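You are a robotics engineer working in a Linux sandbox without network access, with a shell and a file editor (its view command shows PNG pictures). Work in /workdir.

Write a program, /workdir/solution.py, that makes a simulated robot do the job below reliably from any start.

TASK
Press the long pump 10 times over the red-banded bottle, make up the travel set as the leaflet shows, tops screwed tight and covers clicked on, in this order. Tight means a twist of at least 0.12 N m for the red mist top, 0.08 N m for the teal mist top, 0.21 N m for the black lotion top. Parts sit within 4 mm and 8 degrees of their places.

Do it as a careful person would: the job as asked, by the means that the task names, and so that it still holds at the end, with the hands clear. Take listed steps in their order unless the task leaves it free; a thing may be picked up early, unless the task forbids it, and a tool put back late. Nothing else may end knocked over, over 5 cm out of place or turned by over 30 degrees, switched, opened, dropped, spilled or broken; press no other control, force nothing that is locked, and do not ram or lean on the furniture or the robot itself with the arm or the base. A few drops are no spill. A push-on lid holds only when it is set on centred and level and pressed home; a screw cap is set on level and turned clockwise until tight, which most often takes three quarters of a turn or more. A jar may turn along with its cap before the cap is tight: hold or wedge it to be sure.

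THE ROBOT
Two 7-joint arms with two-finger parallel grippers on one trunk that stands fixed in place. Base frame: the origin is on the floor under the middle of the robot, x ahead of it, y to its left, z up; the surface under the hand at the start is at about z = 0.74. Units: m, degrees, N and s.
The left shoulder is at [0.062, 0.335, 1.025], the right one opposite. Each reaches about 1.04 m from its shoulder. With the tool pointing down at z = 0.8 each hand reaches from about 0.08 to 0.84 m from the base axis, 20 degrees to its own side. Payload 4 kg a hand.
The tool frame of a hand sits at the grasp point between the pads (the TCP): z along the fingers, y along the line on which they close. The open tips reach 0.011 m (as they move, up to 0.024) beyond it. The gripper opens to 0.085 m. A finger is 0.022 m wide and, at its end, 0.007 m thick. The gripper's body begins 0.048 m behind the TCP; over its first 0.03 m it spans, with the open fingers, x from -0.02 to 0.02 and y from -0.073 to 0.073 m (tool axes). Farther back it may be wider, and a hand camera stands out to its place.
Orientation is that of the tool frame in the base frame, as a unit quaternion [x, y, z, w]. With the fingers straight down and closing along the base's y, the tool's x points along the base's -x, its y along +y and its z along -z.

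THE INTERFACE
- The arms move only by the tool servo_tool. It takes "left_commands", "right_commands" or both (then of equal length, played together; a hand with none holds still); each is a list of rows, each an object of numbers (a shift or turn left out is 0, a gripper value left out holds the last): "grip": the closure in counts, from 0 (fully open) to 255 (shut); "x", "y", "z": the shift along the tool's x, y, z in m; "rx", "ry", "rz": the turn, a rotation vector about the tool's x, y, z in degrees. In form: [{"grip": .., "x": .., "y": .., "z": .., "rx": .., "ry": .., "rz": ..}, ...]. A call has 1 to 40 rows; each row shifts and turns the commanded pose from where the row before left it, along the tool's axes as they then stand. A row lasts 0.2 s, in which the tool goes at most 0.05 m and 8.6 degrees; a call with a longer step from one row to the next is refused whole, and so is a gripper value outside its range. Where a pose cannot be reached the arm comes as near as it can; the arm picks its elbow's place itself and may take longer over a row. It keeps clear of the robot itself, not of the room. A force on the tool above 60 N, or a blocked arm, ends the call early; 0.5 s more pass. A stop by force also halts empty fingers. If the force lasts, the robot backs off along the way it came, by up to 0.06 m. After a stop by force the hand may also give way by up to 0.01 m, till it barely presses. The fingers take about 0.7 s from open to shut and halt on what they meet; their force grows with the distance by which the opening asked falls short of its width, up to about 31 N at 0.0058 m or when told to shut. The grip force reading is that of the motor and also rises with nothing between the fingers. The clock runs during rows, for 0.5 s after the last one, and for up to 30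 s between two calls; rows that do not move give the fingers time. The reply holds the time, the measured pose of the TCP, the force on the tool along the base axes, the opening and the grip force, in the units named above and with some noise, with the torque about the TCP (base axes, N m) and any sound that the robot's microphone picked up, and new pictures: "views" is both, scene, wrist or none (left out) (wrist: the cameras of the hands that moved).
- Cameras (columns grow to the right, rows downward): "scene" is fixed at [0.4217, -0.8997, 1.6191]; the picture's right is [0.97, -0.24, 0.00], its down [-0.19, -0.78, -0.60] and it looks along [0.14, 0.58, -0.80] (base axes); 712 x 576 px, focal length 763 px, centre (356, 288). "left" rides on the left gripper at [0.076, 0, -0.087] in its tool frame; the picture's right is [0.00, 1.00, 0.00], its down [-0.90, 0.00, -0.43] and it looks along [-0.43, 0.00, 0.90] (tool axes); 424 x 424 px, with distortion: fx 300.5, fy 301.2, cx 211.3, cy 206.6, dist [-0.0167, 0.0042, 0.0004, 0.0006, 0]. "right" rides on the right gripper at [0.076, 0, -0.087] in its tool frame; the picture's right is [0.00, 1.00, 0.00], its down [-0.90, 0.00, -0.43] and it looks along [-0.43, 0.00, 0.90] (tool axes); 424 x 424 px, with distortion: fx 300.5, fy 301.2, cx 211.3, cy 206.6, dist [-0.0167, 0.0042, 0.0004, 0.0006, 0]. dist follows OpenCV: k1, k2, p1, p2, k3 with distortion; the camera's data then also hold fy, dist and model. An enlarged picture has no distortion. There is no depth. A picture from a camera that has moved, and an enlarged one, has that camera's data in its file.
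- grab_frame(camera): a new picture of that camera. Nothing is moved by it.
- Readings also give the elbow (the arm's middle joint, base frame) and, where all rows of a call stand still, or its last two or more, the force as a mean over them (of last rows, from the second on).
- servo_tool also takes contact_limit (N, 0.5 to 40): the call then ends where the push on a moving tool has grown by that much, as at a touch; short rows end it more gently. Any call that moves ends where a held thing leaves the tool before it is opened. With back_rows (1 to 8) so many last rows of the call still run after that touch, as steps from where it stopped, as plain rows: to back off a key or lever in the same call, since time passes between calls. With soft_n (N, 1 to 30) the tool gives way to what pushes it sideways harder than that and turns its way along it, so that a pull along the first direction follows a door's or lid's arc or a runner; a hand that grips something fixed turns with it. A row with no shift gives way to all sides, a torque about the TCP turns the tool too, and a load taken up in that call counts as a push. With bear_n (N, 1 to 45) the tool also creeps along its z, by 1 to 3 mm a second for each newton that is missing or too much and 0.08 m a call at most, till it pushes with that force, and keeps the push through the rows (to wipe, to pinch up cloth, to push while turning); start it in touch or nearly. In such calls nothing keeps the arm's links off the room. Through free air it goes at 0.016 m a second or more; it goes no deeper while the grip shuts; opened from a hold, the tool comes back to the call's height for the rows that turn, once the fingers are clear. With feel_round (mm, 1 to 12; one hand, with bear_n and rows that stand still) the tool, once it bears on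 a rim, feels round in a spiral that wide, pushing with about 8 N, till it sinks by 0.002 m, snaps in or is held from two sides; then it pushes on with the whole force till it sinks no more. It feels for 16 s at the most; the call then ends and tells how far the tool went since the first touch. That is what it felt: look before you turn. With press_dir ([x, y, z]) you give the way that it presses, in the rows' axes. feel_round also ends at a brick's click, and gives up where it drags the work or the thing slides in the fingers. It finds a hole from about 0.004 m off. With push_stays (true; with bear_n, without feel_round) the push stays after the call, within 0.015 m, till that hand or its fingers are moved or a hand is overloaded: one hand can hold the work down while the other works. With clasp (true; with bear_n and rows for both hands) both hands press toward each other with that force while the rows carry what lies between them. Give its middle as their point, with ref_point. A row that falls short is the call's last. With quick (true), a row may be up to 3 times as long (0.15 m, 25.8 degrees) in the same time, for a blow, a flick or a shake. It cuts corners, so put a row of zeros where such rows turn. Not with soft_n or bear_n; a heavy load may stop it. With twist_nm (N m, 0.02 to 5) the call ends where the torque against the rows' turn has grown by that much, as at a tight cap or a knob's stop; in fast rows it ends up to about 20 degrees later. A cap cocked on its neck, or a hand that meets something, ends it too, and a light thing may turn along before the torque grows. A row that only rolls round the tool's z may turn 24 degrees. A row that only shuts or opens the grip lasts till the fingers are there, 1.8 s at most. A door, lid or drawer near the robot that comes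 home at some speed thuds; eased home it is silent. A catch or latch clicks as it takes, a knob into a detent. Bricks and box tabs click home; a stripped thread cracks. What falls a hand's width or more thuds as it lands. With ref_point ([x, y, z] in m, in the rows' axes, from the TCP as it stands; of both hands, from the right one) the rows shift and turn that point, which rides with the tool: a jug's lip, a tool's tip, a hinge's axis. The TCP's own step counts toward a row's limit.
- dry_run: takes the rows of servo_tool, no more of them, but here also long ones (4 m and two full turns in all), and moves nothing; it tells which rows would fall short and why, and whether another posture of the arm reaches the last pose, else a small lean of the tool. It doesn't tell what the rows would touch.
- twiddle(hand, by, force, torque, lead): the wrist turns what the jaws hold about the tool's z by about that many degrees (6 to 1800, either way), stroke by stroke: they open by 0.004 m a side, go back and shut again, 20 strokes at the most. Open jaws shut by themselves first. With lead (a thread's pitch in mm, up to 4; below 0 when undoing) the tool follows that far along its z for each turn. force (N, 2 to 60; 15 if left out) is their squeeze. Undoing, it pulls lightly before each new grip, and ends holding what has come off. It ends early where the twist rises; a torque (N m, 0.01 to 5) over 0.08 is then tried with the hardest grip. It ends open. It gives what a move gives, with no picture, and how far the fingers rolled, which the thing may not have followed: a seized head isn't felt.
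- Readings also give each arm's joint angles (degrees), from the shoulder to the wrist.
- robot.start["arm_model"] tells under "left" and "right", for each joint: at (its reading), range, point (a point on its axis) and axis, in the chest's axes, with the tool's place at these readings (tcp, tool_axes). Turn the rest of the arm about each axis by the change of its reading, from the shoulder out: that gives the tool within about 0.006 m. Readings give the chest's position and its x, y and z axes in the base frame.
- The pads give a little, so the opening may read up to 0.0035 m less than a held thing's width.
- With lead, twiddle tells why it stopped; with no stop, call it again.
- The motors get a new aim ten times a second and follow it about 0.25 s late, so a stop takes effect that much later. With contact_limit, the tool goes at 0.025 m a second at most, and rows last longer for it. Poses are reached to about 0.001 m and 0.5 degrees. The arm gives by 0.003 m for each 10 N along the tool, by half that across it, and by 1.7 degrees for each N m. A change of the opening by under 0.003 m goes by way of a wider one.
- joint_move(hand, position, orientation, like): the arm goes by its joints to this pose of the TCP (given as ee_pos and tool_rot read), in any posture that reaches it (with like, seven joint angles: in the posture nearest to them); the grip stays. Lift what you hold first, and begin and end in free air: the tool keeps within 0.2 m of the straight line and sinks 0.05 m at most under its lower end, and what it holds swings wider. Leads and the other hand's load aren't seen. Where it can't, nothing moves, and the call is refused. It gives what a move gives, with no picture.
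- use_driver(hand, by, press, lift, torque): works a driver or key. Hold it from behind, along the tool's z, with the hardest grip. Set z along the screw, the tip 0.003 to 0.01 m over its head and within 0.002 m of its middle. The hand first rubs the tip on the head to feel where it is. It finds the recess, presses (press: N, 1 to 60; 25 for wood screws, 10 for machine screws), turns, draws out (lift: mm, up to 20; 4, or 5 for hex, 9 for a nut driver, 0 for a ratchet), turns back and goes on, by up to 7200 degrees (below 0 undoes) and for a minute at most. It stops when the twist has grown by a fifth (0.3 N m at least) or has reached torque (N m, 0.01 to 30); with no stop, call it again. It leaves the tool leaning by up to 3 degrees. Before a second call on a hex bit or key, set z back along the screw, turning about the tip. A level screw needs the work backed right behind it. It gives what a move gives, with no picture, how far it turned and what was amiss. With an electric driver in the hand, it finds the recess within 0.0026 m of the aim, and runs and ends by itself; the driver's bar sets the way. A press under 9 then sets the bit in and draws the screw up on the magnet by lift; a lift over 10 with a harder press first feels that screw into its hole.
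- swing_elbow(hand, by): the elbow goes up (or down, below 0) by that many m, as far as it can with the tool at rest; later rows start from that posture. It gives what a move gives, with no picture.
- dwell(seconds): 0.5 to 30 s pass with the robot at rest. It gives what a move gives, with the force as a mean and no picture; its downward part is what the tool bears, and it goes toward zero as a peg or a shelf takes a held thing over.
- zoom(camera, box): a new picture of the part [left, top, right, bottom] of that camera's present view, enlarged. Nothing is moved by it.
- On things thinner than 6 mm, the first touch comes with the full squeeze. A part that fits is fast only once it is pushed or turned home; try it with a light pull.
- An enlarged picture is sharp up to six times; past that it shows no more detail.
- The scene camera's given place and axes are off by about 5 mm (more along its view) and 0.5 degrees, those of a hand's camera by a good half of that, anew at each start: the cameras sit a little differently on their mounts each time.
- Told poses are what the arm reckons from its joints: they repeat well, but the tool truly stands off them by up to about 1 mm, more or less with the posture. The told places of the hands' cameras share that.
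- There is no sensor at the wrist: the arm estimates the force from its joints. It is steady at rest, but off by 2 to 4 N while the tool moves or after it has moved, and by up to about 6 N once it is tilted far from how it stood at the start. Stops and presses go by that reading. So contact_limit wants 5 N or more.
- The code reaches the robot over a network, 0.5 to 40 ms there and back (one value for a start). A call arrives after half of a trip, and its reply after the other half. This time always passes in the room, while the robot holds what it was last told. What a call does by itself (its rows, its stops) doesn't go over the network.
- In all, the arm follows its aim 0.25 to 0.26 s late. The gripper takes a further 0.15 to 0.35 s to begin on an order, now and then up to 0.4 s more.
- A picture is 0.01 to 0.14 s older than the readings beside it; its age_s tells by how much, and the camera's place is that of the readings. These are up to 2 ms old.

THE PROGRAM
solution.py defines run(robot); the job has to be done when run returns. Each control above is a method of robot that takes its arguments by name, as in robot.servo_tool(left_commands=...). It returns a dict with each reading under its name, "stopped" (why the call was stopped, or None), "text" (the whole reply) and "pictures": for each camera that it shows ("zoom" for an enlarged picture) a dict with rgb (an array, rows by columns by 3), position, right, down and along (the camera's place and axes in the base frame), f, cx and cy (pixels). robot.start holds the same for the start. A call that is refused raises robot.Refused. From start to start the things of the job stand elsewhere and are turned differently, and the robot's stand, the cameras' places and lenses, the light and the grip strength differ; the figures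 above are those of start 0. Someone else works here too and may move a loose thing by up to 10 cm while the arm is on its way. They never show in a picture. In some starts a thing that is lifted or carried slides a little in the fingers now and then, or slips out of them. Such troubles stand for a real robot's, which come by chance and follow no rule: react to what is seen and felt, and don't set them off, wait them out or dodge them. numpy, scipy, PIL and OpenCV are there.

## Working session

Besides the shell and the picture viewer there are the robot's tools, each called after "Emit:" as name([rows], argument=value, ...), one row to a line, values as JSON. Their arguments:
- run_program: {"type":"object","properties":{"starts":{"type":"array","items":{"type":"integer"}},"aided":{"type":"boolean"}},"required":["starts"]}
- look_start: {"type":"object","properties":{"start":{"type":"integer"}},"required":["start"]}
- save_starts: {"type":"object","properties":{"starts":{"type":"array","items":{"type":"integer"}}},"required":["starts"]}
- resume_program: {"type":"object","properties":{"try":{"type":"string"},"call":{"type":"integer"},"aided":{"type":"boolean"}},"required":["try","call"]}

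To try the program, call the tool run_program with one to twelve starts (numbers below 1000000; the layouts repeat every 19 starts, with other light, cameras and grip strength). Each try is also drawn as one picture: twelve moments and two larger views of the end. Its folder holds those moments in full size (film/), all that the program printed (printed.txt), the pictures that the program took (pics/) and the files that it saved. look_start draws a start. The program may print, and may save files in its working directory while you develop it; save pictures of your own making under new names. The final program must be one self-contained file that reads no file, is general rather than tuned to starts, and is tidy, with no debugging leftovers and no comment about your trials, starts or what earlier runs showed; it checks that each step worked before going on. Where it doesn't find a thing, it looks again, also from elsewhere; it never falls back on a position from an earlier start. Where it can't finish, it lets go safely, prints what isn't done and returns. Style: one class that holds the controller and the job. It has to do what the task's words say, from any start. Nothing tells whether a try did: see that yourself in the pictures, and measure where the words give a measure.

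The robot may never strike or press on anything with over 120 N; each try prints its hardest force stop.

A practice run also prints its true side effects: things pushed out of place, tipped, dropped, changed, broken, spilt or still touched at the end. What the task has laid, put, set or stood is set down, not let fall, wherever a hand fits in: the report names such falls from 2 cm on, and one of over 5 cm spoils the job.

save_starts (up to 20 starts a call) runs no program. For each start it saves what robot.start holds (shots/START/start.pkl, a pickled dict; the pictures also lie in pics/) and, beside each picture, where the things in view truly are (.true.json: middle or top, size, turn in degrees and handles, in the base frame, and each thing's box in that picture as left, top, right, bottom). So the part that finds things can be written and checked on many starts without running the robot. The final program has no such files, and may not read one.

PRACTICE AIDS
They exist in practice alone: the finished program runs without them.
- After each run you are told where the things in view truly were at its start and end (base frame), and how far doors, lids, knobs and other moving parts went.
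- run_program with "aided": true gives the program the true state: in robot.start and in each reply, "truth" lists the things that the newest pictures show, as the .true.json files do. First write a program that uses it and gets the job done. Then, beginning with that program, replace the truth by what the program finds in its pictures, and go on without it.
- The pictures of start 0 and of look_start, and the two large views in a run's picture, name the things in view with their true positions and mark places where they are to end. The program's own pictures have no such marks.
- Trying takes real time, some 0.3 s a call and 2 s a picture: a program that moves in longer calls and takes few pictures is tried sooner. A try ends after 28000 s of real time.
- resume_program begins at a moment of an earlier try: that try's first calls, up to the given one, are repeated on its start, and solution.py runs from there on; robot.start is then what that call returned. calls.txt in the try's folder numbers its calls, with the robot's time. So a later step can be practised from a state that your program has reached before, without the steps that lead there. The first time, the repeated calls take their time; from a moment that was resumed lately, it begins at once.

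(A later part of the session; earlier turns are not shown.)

Emit:
run_program(starts=[69,70,71,72,73,74,75,76,77,78,79,80])

```text
start 69: the program ran to its end; ended at 778 s after 509 calls; force stops 0; side effects: none; picture: runs/033_start69/film.png
truly, at the start (base frame, m): long pump middle [0.689, -0.576, 0.94], slid to -0.0 (shut 0.0, open 0.02); red-banded bottle middle [0.442, -0.252, 0.785], turned 25.0 degrees; bamboo caddy middle [0.514, -0.576, 0.755], turned -177.0 degrees; teal-banded bottle middle [0.645, -0.479, 0.785], turned -132.0 degrees; black-banded bottle middle [0.389, -0.424, 0.785], turned 120.0 degrees; balm jar middle [0.505, -0.35, 0.762], turned 136.0 degrees; red mist top middle [0.63, -0.237, 0.794], turned 175.0 degrees; red cover middle [0.51, -0.226, 0.754], turned -5.0 degrees; teal mist top middle [0.625, -0.284, 0.794], turned 175.0 degrees; teal cover middle [0.536, -0.163, 0.754], turned -5.0 degrees; black lotion top middle [0.634, -0.189, 0.793], turned 175.0 degrees; blue arcade button middle [0.52, -0.075, 0.754], turned 0.0 degrees; red arcade button middle [0.52, -0.015, 0.754], turned 0.0 degrees; black lotion pump middle [0.629, -0.188, 0.851], slid to -0.0 (shut 0.0, open 0.006); red mist button middle [0.63, -0.237, 0.851], slid to -0.0 (shut 0.0, open 0.005); yellow arcade button middle [0.58, -0.075, 0.754], turned 0.0 degrees
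truly, at the end (base frame, m): long pump middle [0.69, -0.576, 0.94], slid to -0.0 (shut 0.0, open 0.02); red-banded bottle middle [0.351, -0.546, 0.791], turned -54.0 degrees; bamboo caddy middle [0.419, -0.519, 0.755], turned 21.0 degrees; teal-banded bottle middle [0.396, -0.529, 0.791], turned -174.0 degrees; black-banded bottle middle [0.439, -0.511, 0.791], turned 103.0 degrees; balm jar middle [0.489, -0.494, 0.768], turned 137.0 degrees; red mist top middle [0.351, -0.546, 0.799], turned -52.0 degrees; red cover middle [0.351, -0.546, 0.853], turned -6.0 degrees; teal mist top middle [0.396, -0.529, 0.799], turned -4.0 degrees; teal cover middle [0.396, -0.529, 0.853], turned -6.0 degrees; black lotion top middle [0.439, -0.511, 0.798], turned 22.0 degrees; teal mist button middle [0.396, -0.529, 0.857], slid to -0.0 (shut 0.0, open 0.005); black lotion pump middle [0.444, -0.509, 0.857], slid to -0.0 (shut 0.0, open 0.006); red mist button middle [0.351, -0.546, 0.857], slid to -0.0 (shut 0.0, open 0.005); arcade stick case middle [0.605, 0.175, 0.787], turned -90.0 degrees; long-spouted pump top middle [0.694, -0.589, 0.829], turned -163.0 degrees
truly, parts that move: long pump slides from 0 (shut) to 20 (open) mm: -0 at the start, -0 to 20 on the way, -0 at the end; black lotion pump slides from 0 (shut) to 6 (open) mm: -0 at the start, -0 to -0 on the way, -0 at the end; red mist button slides from 0 (shut) to 5 (open) mm: -0 at the start, -0 to -0 on the way, -0 at the end; teal mist button slides from 0 (shut) to 5 (open) mm: -0 at the start, -0 to -0 on the way, -0 at the end
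The travel set is made up.

start 70: the program ran to its end; ended at 1046 s after 727 calls; force stops 0; side effects: none; picture: runs/033_start70/film.png
truly, at the start (base frame, m): long pump middle [0.633, -0.622, 0.94], slid to -0.0 (shut 0.0, open 0.02); red-banded bottle middle [0.555, -0.488, 0.785], turned -154.0 degrees; bamboo caddy middle [0.359, -0.437, 0.755], turned -48.0 degrees; teal-banded bottle middle [0.572, -0.313, 0.785], turned 136.0 degrees; black-banded bottle middle [0.629, -0.392, 0.785], turned 15.0 degrees; balm jar middle [0.622, -0.482, 0.762], turned 53.0 degrees; red mist top middle [0.644, -0.22, 0.794], turned -169.0 degrees; red cover middle [0.527, -0.243, 0.754], turned 11.0 degrees; teal mist top middle [0.654, -0.267, 0.794], turned -169.0 degrees; teal cover middle [0.534, -0.175, 0.754], turned 11.0 degrees; black lotion top middle [0.635, -0.173, 0.793], turned -169.0 degrees
truly, at the end (base frame, m): long pump middle [0.634, -0.623, 0.94], slid to -0.0 (shut 0.0, open 0.02); red-banded bottle middle [0.302, -0.474, 0.791], turned -95.0 degrees; bamboo caddy middle [0.369, -0.444, 0.755], turned 23.0 degrees; teal-banded bottle middle [0.345, -0.453, 0.791], turned 142.0 degrees; black-banded bottle middle [0.389, -0.435, 0.791], turned -1.0 degrees; balm jar middle [0.514, -0.422, 0.761], turned 34.0 degrees; red mist top middle [0.302, -0.474, 0.799], turned -57.0 degrees; red cover middle [0.302, -0.474, 0.853], turned 10.0 degrees; teal mist top middle [0.345, -0.453, 0.799], turned 0.0 degrees; teal cover middle [0.345, -0.453, 0.853], turned 10.0 degrees; black lotion top middle [0.389, -0.435, 0.798], turned 25.0 degrees; arcade stick case middle [0.605, 0.175, 0.787], turned -90.0 degrees;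 long-spouted pump top middle [0.647, -0.628, 0.829], turned -114.0 degrees; red arcade button middle [0.52, -0.015, 0.754], turned 0.0 degrees; travel set leaflet middle [0.867, -0.3, 0.873], turned -79.0 degrees; red arcade button middle [0.58, -0.015, 0.754], turned 0.0 degrees
truly, parts that move: long pump slides from 0 (shut) to 20 (open) mm: -0 at the start, -0 to 20 on the way, -0 at the end; teal mist button slides from 0 (shut) to 5 (open) mm: -0 at the start, -0 to -0 on the way, -0 at the end; red mist button slides from 0 (shut) to 5 (open) mm: -0 at the start, -0 to -0 on the way, -0 at the end; black lotion pump slides from 0 (shut) to 6 (open) mm: -0 at the start, -0 to -0 on the way, -0 at the end
placing the caddy: the caddy slipped out of the fingers
the jar: the fingers missed the jar
the jar: the jar has been moved
the jar: the jar slipped out of the fingers
the jar: the jar is not to be found
the jar: the jar is not to be found
the jar: the jar is not to be found
the jar: the jar is not to be found
the jar: the jar is not to be found
Not done: the jar, checking the set

start 71: the program ran to its end; ended at 804 s after 520 calls; force stops 0; side effects: none; picture: runs/033_start71/film.png
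truly, at the start (base frame, m): long pump middle [0.687, -0.676, 0.94], slid to -0.0 (shut 0.0, open 0.02); red-banded bottle middle [0.491, -0.744, 0.785], turned 4.0 degrees; bamboo caddy middle [0.561, -0.411, 0.755], turned 99.0 degrees; teal-banded bottle middle [0.443, -0.477, 0.785], turned -77.0 degrees; black-banded bottle middle [0.611, -0.577, 0.785], turned -85.0 degrees; balm jar middle [0.424, -0.403, 0.762], turned 169.0 degrees; red mist top middle [0.665, -0.271, 0.794], turned 180.0 degrees; red cover middle [0.545, -0.27, 0.754], turned 0.0 degrees; teal mist top middle [0.665, -0.319, 0.794], turned 180.0 degrees; teal cover middle [0.566, -0.205, 0.754], turned 0.0 degrees; black lotion top middle [0.666, -0.223, 0.793], turned 180.0 degrees; red arcade button middle [0.52, -0.065, 0.754], turned 0.0 degrees; blue arcade button middle [0.52, -0.125, 0.754], turned 0.0 degrees
truly, at the end (base frame, m): long pump middle [0.688, -0.676, 0.94], slid to -0.0 (shut 0.0, open 0.02); red-banded bottle middle [0.32, -0.27, 0.791], turned 6.0 degrees; bamboo caddy middle [0.34, -0.263, 0.755], turned -158.0 degrees; teal-banded bottle middle [0.364, -0.252, 0.791], turned -76.0 degrees; black-banded bottle middle [0.408, -0.233, 0.791], turned -170.0 degrees; balm jar middle [0.458, -0.213, 0.762], turned 178.0 degrees; red mist top middle [0.32, -0.27, 0.799], turned -48.0 degrees; red cover middle [0.32, -0.27, 0.853], turned -1.0 degrees; teal mist top middle [0.364, -0.252, 0.799], turned -7.0 degrees; teal cover middle [0.364, -0.252, 0.853], turned -1.0 degrees; black lotion top middle [0.408, -0.233, 0.798], turned 22.0 degrees; teal mist button middle [0.364, -0.252, 0.857], slid to -0.0 (shut 0.0, open 0.005); black lotion pump middle [0.413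, -0.231, 0.857], slid to -0.0 (shut 0.0, open 0.006); red mist button middle [0.32, -0.27, 0.857], slid to -0.0 (shut 0.0, open 0.005); arcade stick case middle [0.605, 0.125, 0.787], turned -90.0 degrees; blue arcade button middle [0.52, -0.125, 0.754], turned 0.0 degrees
truly, parts that move: long pump slides from 0 (shut) to 20 (open) mm: -0 at the start, -0 to 20 on the way, -0 at the end; teal mist button slides from 0 (shut) to 5 (open) mm: -0 at the start, -0 to -0 on the way, -0 at the end; red mist button slides from 0 (shut) to 5 (open) mm: -0 at the start, -0 to -0 on the way, -0 at the end; black lotion pump slides from 0 (shut) to 6 (open) mm: -0 at the start, -0 to -0 on the way, -0 at the end
placing the caddy: the caddy has been moved
The travel set is made up.

start 72: the program ran to its end; ended at 492 s after 337 calls; force stops 0; side effects: none; picture: runs/033_start72/film.png
truly, at the start (base frame, m): long pump middle [0.741, -0.561, 0.94], slid to -0.0 (shut 0.0, open 0.02); red-banded bottle middle [0.673, -0.451, 0.785], turned 163.0 degrees; bamboo caddy middle [0.685, -0.357, 0.755], turned -168.0 degrees; teal-banded bottle middle [0.485, -0.525, 0.785], turned 63.0 degrees; black-banded bottle middle [0.491, -0.418, 0.785], turned -171.0 degrees; balm jar middle [0.439, -0.342, 0.762], turned -31.0 degrees; red mist top middle [0.629, -0.172, 0.794], turned -163.0 degrees; red cover middle [0.514, -0.208, 0.754], turned 17.0 degrees; teal mist top middle [0.643, -0.218, 0.794], turned -163.0 degrees; teal cover middle [0.514, -0.14, 0.754], turned 17.0 degrees; black lotion top middle [0.614, -0.126, 0.793], turned -163.0 degrees; black lotion pump middle [0.609, -0.128, 0.851], slid to -0.0 (shut 0.0, open 0.006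); red mist button middle [0.629, -0.172, 0.851], slid to -0.0 (shut 0.0, open 0.005); teal mist button middle [0.643, -0.218, 0.851], slid to -0.0 (shut 0.0, open 0.005); blue arcade button middle [0.57, -0.025, 0.754], turned 0.0 degrees; red arcade button middle [0.57, 0.035, 0.754], turned 0.0 degrees
truly, at the end (base frame, m): long pump middle [0.742, -0.562, 0.94], slid to -0.0 (shut 0.0, open 0.02); red-banded bottle middle [0.499, 0.029, 0.791], turned 164.0 degrees; bamboo caddy middle [0.43, 0.001, 0.755], turned -158.0 degrees; teal-banded bottle middle [0.455, 0.01, 0.791], turned 64.0 degrees; black-banded bottle middle [0.41, -0.008, 0.791], turned -172.0 degrees; balm jar middle [0.439, -0.342, 0.762], turned -31.0 degrees; red mist top middle [0.628, -0.172, 0.794], turned -170.0 degrees; red cover middle [0.514, -0.208, 0.754], turned 17.0 degrees; teal mist top middle [0.643, -0.218, 0.794], turned -163.0 degrees; teal cover middle [0.514, -0.14, 0.754], turned 17.0 degrees; black lotion top middle [0.614, -0.126, 0.793], turned -163.0 degrees; red mist button middle [0.628, -0.172, 0.851], slid to -0.0 (shut 0.0, open 0.005); teal mist button middle [0.643, -0.218, 0.851], slid to -0.0 (shut 0.0, open 0.005); black lotion pump middle [0.609, -0.128, 0.851], slid to -0.0 (shut 0.0, open 0.006); drying stand middle [0.629, -0.172, 0.78], turned -73.0 degrees; red arcade button middle [0.57, 0.035, 0.754], turned 0.0 degrees
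truly, parts that move: long pump slides from 0 (shut) to 20 (open) mm: -0 at the start, -0 to 20 on the way, -0 at the end; black lotion pump slides from 0 (shut) to 6 (open) mm: -0 at the start, -0 to -0 on the way, -0 at the end; red mist button slides from 0 (shut) to 5 (open) mm: -0 at the start, -0 to -0 on the way, -0 at the end; teal mist button slides from 0 (shut) to 5 (open) mm: -0 at the start, -0 to -0 on the way, -0 at the end
the red top: the right hand has no clear way
the red top: the right hand has no clear way
the red top: the right hand has no clear way
the red top: the right hand has no clear way
the red top: the right hand has no clear way
the red top: the right hand has no clear way
the red top: the right hand has no clear way
the red top: the right hand has no clear way
Not done: the red top, the teal top, the black top, taking the left hand away, turning the lotion spout, the red cover, the teal cover, the jar, checking the set

start 73: the program ran to its end; ended at 744 s after 492 calls; force stops 0; side effects: none; picture: runs/033_start73/film.png
truly, at the start (base frame, m): long pump middle [0.668, -0.506, 0.94], slid to -0.0 (shut 0.0, open 0.02); red-banded bottle middle [0.529, -0.569, 0.785], turned -90.0 degrees; bamboo caddy middle [0.48, -0.321, 0.755], turned -135.0 degrees; teal-banded bottle middle [0.643, -0.303, 0.785], turned -16.0 degrees; black-banded bottle middle [0.719, -0.399, 0.785], turned -169.0 degrees; balm jar middle [0.705, -0.309, 0.762], turned 162.0 degrees; red mist top middle [0.67, -0.165, 0.794], turned 180.0 degrees; red cover middle [0.55, -0.165, 0.754], turned 0.0 degrees; teal mist top middle [0.67, -0.213, 0.794], turned 180.0 degrees; teal cover middle [0.57, -0.1, 0.754], turned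 0.0 degrees; black lotion top middle [0.67, -0.117, 0.793], turned 180.0 degrees
truly, at the end (base frame, m): long pump middle [0.669, -0.506, 0.94], slid to -0.0 (shut 0.0, open 0.02); red-banded bottle middle [0.407, -0.42, 0.791], turned -109.0 degrees; bamboo caddy middle [0.473, -0.384, 0.755], turned 30.0 degrees; teal-banded bottle middle [0.449, -0.397, 0.791], turned -16.0 degrees; black-banded bottle middle [0.491, -0.372, 0.791], turned 140.0 degrees; balm jar middle [0.538, -0.347, 0.768], turned 132.0 degrees; red mist top middle [0.407, -0.42, 0.799], turned -29.0 degrees; red cover middle [0.407, -0.42, 0.853], turned 0.0 degrees; teal mist top middle [0.449, -0.397, 0.799], turned 1.0 degrees; teal cover middle [0.449, -0.397, 0.853], turned 0.0 degrees; black lotion top middle [0.491, -0.372, 0.798], turned 30.0 degrees; teal mist button middle [0.449, -0.397, 0.857], slid to -0.0 (shut 0.0, open 0.005); black lotion pump middle [0.496, -0.369, 0.857], slid to -0.0 (shut 0.0, open 0.006); red mist button middle [0.407, -0.42, 0.857], slid to -0.0 (shut 0.0, open 0.005); long-spouted pump top middle [0.675, -0.519, 0.829], turned -154.0 degrees; arcade stick case middle [0.605, 0.225, 0.787], turned -90.0 degrees
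truly, parts that move: long pump slides from 0 (shut) to 20 (open) mm: -0 at the start, -0 to 20 on the way, -0 at the end; teal mist button slides from 0 (shut) to 5 (open) mm: -0 at the start, -0 to -0 on the way, -0 at the end; red mist button slides from 0 (shut) to 5 (open) mm: -0 at the start, -0 to -0 on the way, -0 at the end; black lotion pump slides from 0 (shut) to 6 (open) mm: -0 at the start, -0 to -0 on the way, -0 at the end
The travel set is made up.

start 74: the program ran to its end; ended at 763 s after 517 calls; force stops 0; side effects: none; picture: runs/033_start74/film.png
truly, at the start (base frame, m): long pump middle [0.739, -0.553, 0.94], slid to -0.0 (shut 0.0, open 0.02); red-banded bottle middle [0.611, -0.562, 0.785], turned 39.0 degrees; bamboo caddy middle [0.528, -0.332, 0.755], turned -112.0 degrees; teal-banded bottle middle [0.741, -0.266, 0.785], turned 1.0 degrees; black-banded bottle middle [0.566, -0.506, 0.785], turned -8.0 degrees; balm jar middle [0.664, -0.397, 0.762], turned -79.0 degrees; red mist top middle [0.678, -0.146, 0.794], turned -179.0 degrees; red cover middle [0.558, -0.148, 0.754], turned 1.0 degrees; teal mist top middle [0.679, -0.194, 0.794], turned -179.0 degrees; teal cover middle [0.577, -0.082, 0.754], turned 1.0 degrees; black lotion top middle [0.677, -0.098, 0.793], turned -179.0 degrees; black lotion pump middle [0.672, -0.098, 0.851], slid to -0.0 (shut 0.0, open 0.006); red mist button middle [0.678, -0.146, 0.851], slid to -0.0 (shut 0.0, open 0.005); blue arcade button middle [0.52, -0.025, 0.754], turned 0.0 degrees; teal mist button middle [0.679, -0.194, 0.851], slid to -0.0 (shut 0.0, open 0.005); red arcade button middle [0.52, 0.035, 0.754], turned 0.0 degrees
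truly, at the end (base frame, m): long pump middle [0.74, -0.553, 0.94], slid to -0.0 (shut 0.0, open 0.02); red-banded bottle middle [0.589, -0.298, 0.791], turned 21.0 degrees; bamboo caddy middle [0.53, -0.344, 0.755], turned -142.0 degrees; teal-banded bottle middle [0.552, -0.327, 0.791], turned -37.0 degrees; black-banded bottle middle [0.513, -0.359, 0.791], turned 143.0 degrees; balm jar middle [0.471, -0.389, 0.768], turned -80.0 degrees; red mist top middle [0.589, -0.298, 0.799], turned -31.0 degrees; red cover middle [0.589, -0.298, 0.853], turned 0.0 degrees; teal mist top middle [0.552, -0.327, 0.799], turned -8.0 degrees; teal cover middle [0.552, -0.327, 0.853], turned 0.0 degrees; black lotion top middle [0.513, -0.359, 0.798], turned -141.0 degrees; black lotion pump middle [0.509, -0.362, 0.857], slid to -0.0 (shut 0.0, open 0.006); teal mist button middle [0.552, -0.327, 0.857], slid to -0.0 (shut 0.0, open 0.005); red mist button middle [0.589, -0.298, 0.857], slid to -0.0 (shut 0.0, open 0.005); arcade stick case middle [0.605, 0.225, 0.787], turned -90.0 degrees; red arcade button middle [0.52, 0.035, 0.754], turned 0.0 degrees
truly, parts that move: long pump slides from 0 (shut) to 20 (open) mm: -0 at the start, -0 to 20 on the way, -0 at the end; black lotion pump slides from 0 (shut) to 6 (open) mm: -0 at the start, -0 to -0 on the way, -0 at the end; red mist button slides from 0 (shut) to 5 (open) mm: -0 at the start, -0 to -0 on the way, -0 at the end; teal mist button slides from 0 (shut) to 5 (open) mm: -0 at the start, -0 to -0 on the way, -0 at the end
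The travel set is made up.

start 75: the program ran to its end; ended at 807 s after 544 calls; force stops 0; side effects: none; picture: runs/033_start75/film.png
truly, at the start (base frame, m): long pump middle [0.693, -0.6, 0.94], slid to -0.0 (shut 0.0, open 0.02); red-banded bottle middle [0.621, -0.376, 0.785], turned -172.0 degrees; bamboo caddy middle [0.532, -0.426, 0.755], turned 89.0 degrees; teal-banded bottle middle [0.535, -0.617, 0.785], turned -58.0 degrees; black-banded bottle middle [0.719, -0.341, 0.785], turned -117.0 degrees; balm jar middle [0.674, -0.499, 0.762], turned -61.0 degrees; red mist top middle [0.652, -0.2, 0.794], turned 178.0 degrees; red cover middle [0.532, -0.196, 0.754], turned -2.0 degrees; teal mist top middle [0.65, -0.248, 0.794], turned 178.0 degrees; teal cover middle [0.554, -0.132, 0.754], turned -2.0 degrees; black lotion top middle [0.654, -0.152, 0.793], turned 178.0 degrees; black lotion pump middle [0.648, -0.152, 0.851], slid to -0.0 (shut 0.0, open 0.006); blue arcade button middle [0.52, -0.075, 0.754], turned 0.0 degrees; red arcade button middle [0.52, -0.015, 0.754], turned 0.0 degrees; red mist button middle [0.652, -0.2, 0.851], slid to -0.0 (shut 0.0, open 0.005); teal mist button middle [0.65, -0.248, 0.851], slid to -0.0 (shut 0.0, open 0.005)
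truly, at the end (base frame, m): long pump middle [0.694, -0.6, 0.94], slid to -0.0 (shut 0.0, open 0.02); red-banded bottle middle [0.578, -0.402, 0.791], turned -169.0 degrees; bamboo caddy middle [0.513, -0.441, 0.755], turned -149.0 degrees; teal-banded bottle middle [0.536, -0.428, 0.791], turned -68.0 degrees; black-banded bottle middle [0.496, -0.452, 0.791], turned 44.0 degrees; balm jar middle [0.449, -0.48, 0.768], turned -32.0 degrees; red mist top middle [0.578, -0.402, 0.799], turned -28.0 degrees; red cover middle [0.578, -0.402, 0.853], turned -3.0 degrees; teal mist top middle [0.536, -0.428, 0.799], turned -8.0 degrees; teal cover middle [0.536, -0.428, 0.853], turned 29.0 degrees; black lotion top middle [0.496, -0.452, 0.798], turned -148.0 degrees; black lotion pump middle [0.492, -0.455, 0.857], slid to -0.0 (shut 0.0, open 0.006); teal mist button middle [0.536, -0.428, 0.857], slid to -0.0 (shut 0.0, open 0.005); red mist button middle [0.578, -0.402, 0.857], slid to -0.0 (shut 0.0, open 0.005); arcade stick case middle [0.605, 0.175, 0.787], turned -90.0 degrees; long-spouted pump top middle [0.703, -0.611, 0.829], turned -136.0 degrees
truly, parts that move: long pump slides from 0 (shut) to 20 (open) mm: -0 at the start, -0 to 20 on the way, -0 at the end; black lotion pump slides from 0 (shut) to 6 (open) mm: -0 at the start, -0 to -0 on the way, -0 at the end; red mist button slides from 0 (shut) to 5 (open) mm: -0 at the start, -0 to -0 on the way, -0 at the end; teal mist button slides from 0 (shut) to 5 (open) mm: -0 at the start, -0 to -0 on the way, -0 at the end
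The travel set is made up.

start 76: the program ran to its end; ended at 844 s after 594 calls; force stops 0; side effects: none; picture: runs/033_start76/film.png
truly, at the start (base frame, m): long pump middle [0.697, -0.552, 0.94], slid to -0.0 (shut 0.0, open 0.02); red-banded bottle middle [0.561, -0.416, 0.785], turned 106.0 degrees; bamboo caddy middle [0.522, -0.209, 0.755], turned -113.0 degrees; teal-banded bottle middle [0.558, -0.612, 0.785], turned -61.0 degrees; black-banded bottle middle [0.49, -0.431, 0.785], turned 143.0 degrees; balm jar middle [0.697, -0.321, 0.762], turned -174.0 degrees; red mist top middle [0.75, -0.197, 0.794], turned 175.0 degrees; red cover middle [0.631, -0.186, 0.754], turned -5.0 degrees; teal mist top middle [0.746, -0.245, 0.794], turned 175.0 degrees; teal cover middle [0.657, -0.123, 0.754], turned -5.0 degrees; black lotion top middle [0.755, -0.149, 0.793], turned 175.0 degrees; blue arcade button middle [0.57, -0.025, 0.754], turned 0.0 degrees; red arcade button middle [0.57, 0.035, 0.754], turned 0.0 degrees; yellow arcade button middle [0.63, -0.025, 0.754], turned 0.0 degrees; red arcade button middle [0.63, 0.035, 0.754], turned 0.0 degrees; black lotion pump middle [0.749, -0.149, 0.851], slid to -0.0 (shut 0.0, open 0.006)
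truly, at the end (base frame, m): long pump middle [0.698, -0.552, 0.94], slid to -0.0 (shut 0.0, open 0.02); red-banded bottle middle [0.408, -0.32, 0.791], turned 135.0 degrees; bamboo caddy middle [0.471, -0.281, 0.755], turned 31.0 degrees; teal-banded bottle middle [0.447, -0.293, 0.791], turned -73.0 degrees; black-banded bottle middle [0.489, -0.268, 0.791], turned -40.0 degrees; balm jar middle [0.535, -0.242, 0.768], turned 146.0 degrees; red mist top middle [0.408, -0.32, 0.799], turned -20.0 degrees; red cover middle [0.408, -0.32, 0.853], turned -5.0 degrees; teal mist top middle [0.447, -0.293, 0.799], turned -8.0 degrees; teal cover middle [0.447, -0.293, 0.853], turned -7.0 degrees; black lotion top middle [0.489, -0.268, 0.798], turned 33.0 degrees; teal mist button middle [0.447, -0.293, 0.857], slid to -0.0 (shut 0.0, open 0.005); black lotion pump middle [0.494, -0.265, 0.857], slid to -0.0 (shut 0.0, open 0.006); red mist button middle [0.408, -0.32, 0.857], slid to -0.0 (shut 0.0, open 0.005); arcade stick case middle [0.655, 0.225, 0.787], turned -90.0 degrees; red arcade button middle [0.57, 0.035, 0.754], turned 0.0 degrees
truly, parts that move: long pump slides from 0 (shut) to 20 (open) mm: -0 at the start, -0 to 20 on the way, -0 at the end; black lotion pump slides from 0 (shut) to 6 (open) mm: -0 at the start, -0 to -0 on the way, -0 at the end; teal mist button slides from 0 (shut) to 5 (open) mm: -0 at the start, -0 to -0 on the way, -0 at the end; red mist button slides from 0 (shut) to 5 (open) mm: -0 at the start, -0 to -0 on the way, -0 at the end
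The travel set is made up.

start 77: the program ran to its end; ended at 870 s after 576 calls; force stops 0; side effects: none; picture: runs/033_start77/film.png
truly, at the start (base frame, m): long pump middle [0.685, -0.608, 0.94], slid to -0.0 (shut 0.0, open 0.02); red-banded bottle middle [0.459, -0.363, 0.785], turned -103.0 degrees; bamboo caddy middle [0.65, -0.434, 0.755], turned 153.0 degrees; teal-banded bottle middle [0.409, -0.696, 0.785], turned 130.0 degrees; black-banded bottle middle [0.512, -0.671, 0.785], turned -158.0 degrees; balm jar middle [0.719, -0.11, 0.762], turned -166.0 degrees; red mist top middle [0.662, -0.257, 0.794], turned 174.0 degrees; red cover middle [0.543, -0.244, 0.754], turned -6.0 degrees; teal mist top middle [0.657, -0.304, 0.794], turned 174.0 degrees; teal cover middle [0.569, -0.181, 0.754], turned -6.0 degrees; black lotion top middle [0.667, -0.209, 0.793], turned 174.0 degrees; long-spouted pump top middle [0.692, -0.62, 0.829], turned -149.0 degrees; round sanitiser bottle middle [0.692, -0.62, 0.819], turned -149.0 degrees
truly, at the end (base frame, m): red-banded bottle middle [0.56, -0.43, 0.791], turned -106.0 degrees; bamboo caddy middle [0.494, -0.466, 0.755], turned -152.0 degrees; teal-banded bottle middle [0.517, -0.454, 0.791], turned 129.0 degrees; black-banded bottle middle [0.474, -0.476, 0.791], turned -11.0 degrees; balm jar middle [0.429, -0.501, 0.768], turned -166.0 degrees; red mist top middle [0.56, -0.43, 0.799], turned -40.0 degrees; red cover middle [0.56, -0.43, 0.853], turned -7.0 degrees; teal mist top middle [0.517, -0.454, 0.799], turned -5.0 degrees; teal cover middle [0.517, -0.454, 0.853], turned -6.0 degrees; black lotion top middle [0.474, -0.476, 0.798], turned -153.0 degrees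; black lotion pump middle [0.469, -0.478, 0.857], slid to -0.0 (shut 0.0, open 0.006); teal mist button middle [0.517, -0.454, 0.857], slid to -0.0 (shut 0.0, open 0.005); red mist button middle [0.56, -0.43, 0.857], slid to -0.0 (shut 0.0, open 0.005); arcade stick case middle [0.605, 0.175, 0.787], turned -90.0 degrees; red arcade button middle [0.52, -0.015, 0.754], turned 0.0 degrees; drying stand middle [0.662, -0.257, 0.78], turned -96.0 degrees
truly, parts that move: long pump slides from 0 (shut) to 20 (open) mm: -0 at the start, -0 to 20 on the way, -0 at the end; teal mist button slides from 0 (shut) to 5 (open) mm: -0 at the start, -0 to -0 on the way, -0 at the end; red mist button slides from 0 (shut) to 5 (open) mm: -0 at the start, -0 to -0 on the way, -0 at the end; black lotion pump slides from 0 (shut) to 6 (open) mm: -0 at the start, -0 to -0 on the way, -0 at the end
the red bottle: the red bottle did not go in
the red bottle: the red bottle did not go in
the red bottle: the fingers missed the red bottle
the red bottle: the red bottle has been moved
The travel set is made up.

start 78: the program ran to its end; ended at 811 s after 542 calls; force stops 0; side effects: none; picture: runs/033_start78/film.png
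truly, at the start (base frame, m): long pump middle [0.684, -0.553, 0.94], slid to -0.0 (shut 0.0, open 0.02); red-banded bottle middle [0.51, -0.68, 0.785], turned -37.0 degrees; bamboo caddy middle [0.514, -0.453, 0.755], turned -71.0 degrees; teal-banded bottle middle [0.655, -0.399, 0.785], turned 55.0 degrees; black-banded bottle middle [0.509, -0.194, 0.785], turned 45.0 degrees; balm jar middle [0.732, -0.438, 0.762], turned 174.0 degrees; red mist top middle [0.679, -0.193, 0.794], turned 179.0 degrees; red cover middle [0.559, -0.19, 0.754], turned -1.0 degrees; teal mist top middle [0.678, -0.241, 0.794], turned 179.0 degrees; teal cover middle [0.581, -0.125, 0.754], turned -1.0 degrees; black lotion top middle [0.68, -0.145, 0.793], turned 179.0 degrees
truly, at the end (base frame, m): long pump middle [0.685, -0.553, 0.94], slid to -0.0 (shut 0.0, open 0.02); red-banded bottle middle [0.56, -0.417, 0.791], turned -36.0 degrees; bamboo caddy middle [0.496, -0.456, 0.755], turned -148.0 degrees; teal-banded bottle middle [0.519, -0.441, 0.791], turned 47.0 degrees; black-banded bottle middle [0.479, -0.467, 0.791], turned -152.0 degrees; balm jar middle [0.433, -0.497, 0.768], turned -136.0 degrees; red mist top middle [0.56, -0.417, 0.799], turned -41.0 degrees; red cover middle [0.56, -0.417, 0.853], turned -3.0 degrees; teal mist top middle [0.519, -0.441, 0.799], turned -8.0 degrees; teal cover middle [0.519, -0.441, 0.853], turned -1.0 degrees; black lotion top middle [0.479, -0.467, 0.798], turned -149.0 degrees; black lotion pump middle [0.474, -0.47, 0.857], slid to -0.0 (shut 0.0, open 0.006); teal mist button middle [0.519, -0.441, 0.857], slid to -0.0 (shut 0.0, open 0.005); red mist button middle [0.56, -0.417, 0.857], slid to -0.0 (shut 0.0, open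 0.005); long-spouted pump top middle [0.688, -0.567, 0.829], turned -170.0 degrees; arcade stick case middle [0.605, 0.175, 0.787], turned -90.0 degrees
truly, parts that move: long pump slides from 0 (shut) to 20 (open) mm: -0 at the start, -0 to 20 on the way, -0 at the end; teal mist button slides from 0 (shut) to 5 (open) mm: -0 at the start, -0 to -0 on the way, -0 at the end; red mist button slides from 0 (shut) to 5 (open) mm: -0 at the start, -0 to -0 on the way, -0 at the end; black lotion pump slides from 0 (shut) to 6 (open) mm: -0 at the start, -0 to -0 on the way, -0 at the end
The travel set is made up.

start 79: the program ran to its end; ended at 826 s after 542 calls; force stops 0; side effects: none; picture: runs/033_start79/film.png
truly, at the start (base frame, m): long pump middle [0.791, -0.545, 0.94], slid to -0.0 (shut 0.0, open 0.02); red-banded bottle middle [0.478, -0.535, 0.785], turned -136.0 degrees; bamboo caddy middle [0.612, -0.342, 0.755], turned -97.0 degrees; teal-banded bottle middle [0.464, -0.384, 0.785], turned 33.0 degrees; black-banded bottle middle [0.66, -0.548, 0.785], turned 119.0 degrees; balm jar middle [0.574, -0.562, 0.762], turned -30.0 degrees; red mist top middle [0.724, -0.175, 0.794], turned 179.0 degrees; red cover middle [0.604, -0.172, 0.754], turned -1.0 degrees; teal mist top middle [0.723, -0.223, 0.794], turned 179.0 degrees; teal cover middle [0.626, -0.108, 0.754], turned -1.0 degrees; black lotion top middle [0.725, -0.127, 0.793], turned 179.0 degrees; black lotion pump middle [0.72, -0.127, 0.851], slid to -0.0 (shut 0.0, open 0.006); red mist button middle [0.724, -0.175, 0.851], slid to -0.0 (shut 0.0, open 0.005); blue arcade button middle [0.57, -0.025, 0.754], turned 0.0 degrees
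truly, at the end (base frame, m): long pump middle [0.791, -0.545, 0.94], slid to -0.0 (shut 0.0, open 0.02); red-banded bottle middle [0.654, -0.353, 0.791], turned -75.0 degrees; bamboo caddy middle [0.593, -0.399, 0.755], turned -143.0 degrees; teal-banded bottle middle [0.615, -0.382, 0.791], turned 23.0 degrees; black-banded bottle middle [0.577, -0.412, 0.791], turned -82.0 degrees; balm jar middle [0.534, -0.444, 0.768], turned -30.0 degrees; red mist top middle [0.654, -0.353, 0.799], turned -15.0 degrees; red cover middle [0.654, -0.353, 0.853], turned -1.0 degrees; teal mist top middle [0.615, -0.382, 0.799], turned -15.0 degrees; teal cover middle [0.615, -0.382, 0.853], turned -2.0 degrees; black lotion top middle [0.577, -0.412, 0.798], turned -144.0 degrees; black lotion pump middle [0.573, -0.415, 0.857], slid to -0.0 (shut 0.0, open 0.006); teal mist button middle [0.615, -0.382, 0.857], slid to -0.0 (shut 0.0, open 0.005); red mist button middle [0.654, -0.353, 0.857], slid to -0.0 (shut 0.0, open 0.005); long-spouted pump top middle [0.804, -0.552, 0.829], turned -119.0 degrees; arcade stick case middle [0.655, 0.225, 0.787], turned -90.0 degrees
truly, parts that move: long pump slides from 0 (shut) to 20 (open) mm: -0 at the start, -0 to 20 on the way, -0 at the end; black lotion pump slides from 0 (shut) to 6 (open) mm: -0 at the start, -0 to -0 on the way, -0 at the end; red mist button slides from 0 (shut) to 5 (open) mm: -0 at the start, -0 to -0 on the way, -0 at the end; teal mist button slides from 0 (shut) to 5 (open) mm: -0 at the start, -0 to -0 on the way, -0 at the end
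The travel set is made up.

start 80: the program ran to its end; ended at 874 s after 608 calls; force stops 0; side effects: none; picture: runs/033_start80/film.png
truly, at the start (base frame, m): long pump middle [0.773, -0.634, 0.94], slid to -0.0 (shut 0.0, open 0.02); red-banded bottle middle [0.666, -0.559, 0.785], turned -178.0 degrees; bamboo caddy middle [0.58, -0.372, 0.755], turned -141.0 degrees; teal-banded bottle middle [0.588, -0.581, 0.785], turned 97.0 degrees; black-banded bottle middle [0.803, -0.462, 0.785], turned -35.0 degrees; balm jar middle [0.784, -0.334, 0.762], turned 177.0 degrees; red mist top middle [0.75, -0.187, 0.794], turned -176.0 degrees; red cover middle [0.63, -0.196, 0.754], turned 4.0 degrees; teal mist top middle [0.753, -0.235, 0.794], turned -176.0 degrees; teal cover middle [0.646, -0.129, 0.754], turned 4.0 degrees; black lotion top middle [0.747, -0.139, 0.793], turned -176.0 degrees
truly, at the end (base frame, m): long pump middle [0.774, -0.635, 0.94], slid to -0.0 (shut 0.0, open 0.02); red-banded bottle middle [0.647, -0.332, 0.791], turned 172.0 degrees; bamboo caddy middle [0.588, -0.379, 0.755], turned -142.0 degrees; teal-banded bottle middle [0.609, -0.361, 0.791], turned 83.0 degrees; black-banded bottle middle [0.572, -0.392, 0.791], turned -22.0 degrees; balm jar middle [0.531, -0.425, 0.768], turned 170.0 degrees; red mist top middle [0.647, -0.332, 0.799], turned -28.0 degrees; red cover middle [0.647, -0.332, 0.853], turned 3.0 degrees; teal mist top middle [0.609, -0.361, 0.799], turned 8.0 degrees; teal cover middle [0.609, -0.361, 0.853], turned 42.0 degrees; black lotion top middle [0.572, -0.392, 0.798], turned -142.0 degrees; black lotion pump middle [0.568, -0.396, 0.857], slid to -0.0 (shut 0.0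, open 0.006); teal mist button middle [0.609, -0.361, 0.857], slid to -0.0 (shut 0.0, open 0.005); red mist button middle [0.647, -0.332, 0.857], slid to -0.0 (shut 0.0, open 0.005); drying stand middle [0.75, -0.187, 0.78], turned -86.0 degrees; arcade stick case middle [0.705, 0.175, 0.787], turned -90.0 degrees
truly, parts that move: long pump slides from 0 (shut) to 20 (open) mm: -0 at the start, -0 to 20 on the way, -0 at the end; teal mist button slides from 0 (shut) to 5 (open) mm: -0 at the start, -0 to -0 on the way, -0 at the end; red mist button slides from 0 (shut) to 5 (open) mm: -0 at the start, -0 to -0 on the way, -0 at the end; black lotion pump slides from 0 (shut) to 6 (open) mm: -0 at the start, -0 to 0.3 on the way, -0 at the end
the jar: the fingers missed the jar
the jar: the jar has been moved
The travel set is made up.
```

```bash
cd /workdir; ls; ls runs | tail -30; wc -l src/*.py; cat build.sh; cat rs.sh
```

```text
__pycache__
build.sh
camu.py
dev
ed.py
last.sh
lg.sh
mk.sh
mont.py
off
pics
rs.sh
runs
shots
sol_026.py
sol_033.py
solution.py
src
src_021
src_027
src_030
src_033
st.py
start0
tt.py
v
031_start0
031_start1
031_start10
031_start11
031_start12
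031_start16
031_start17
031_start4
031_start9
032_start10
032_start11
032_start13
032_start15
032_start2
032_start3
032_start5
032_start7
032_start8
033_start69
033_start70
033_start71
033_start72
033_start73
033_start74
033_start75
033_start76
033_start77
033_start78
033_start79
033_start80
  284 src/a_head.py
  258 src/b_move.py
  398 src/c_see.py
  631 src/d_job.py
 1571 total
#!/bin/bash
# build.sh [out] [extra files...]
cd /workdir; out=${1:-solution.py}; shift
{ cat src/a_head.py; echo; echo; cat src/b_move.py; echo; cat src/c_see.py; echo; cat src/d_job.py; for f in "$@"; do echo; echo; cat $f; done; } > $out
python3 -m py_compile $out
#!/bin/bash
# rs.sh rundir step last [extra]: build a dev solution that resumes at a saved step; prints the call number
python3 - "$@" <<'P'
import sys,pickle,zlib,base64,subprocess
d,i,last=sys.argv[1],int(sys.argv[2]),int(sys.argv[3])
raw=open(f'runs/{d}/state{i:02d}.pkl','rb').read()
open('dev/resume.py','w').write(f"\nFIRST,LAST,RESUME={i},{last},{base64.b64encode(zlib.compress(raw))!r}\n")
subprocess.run(['./build.sh','solution.py','dev/harness.py','dev/resume.py']+sys.argv[4:])
print('call',pickle.loads(raw)[0])
P
```

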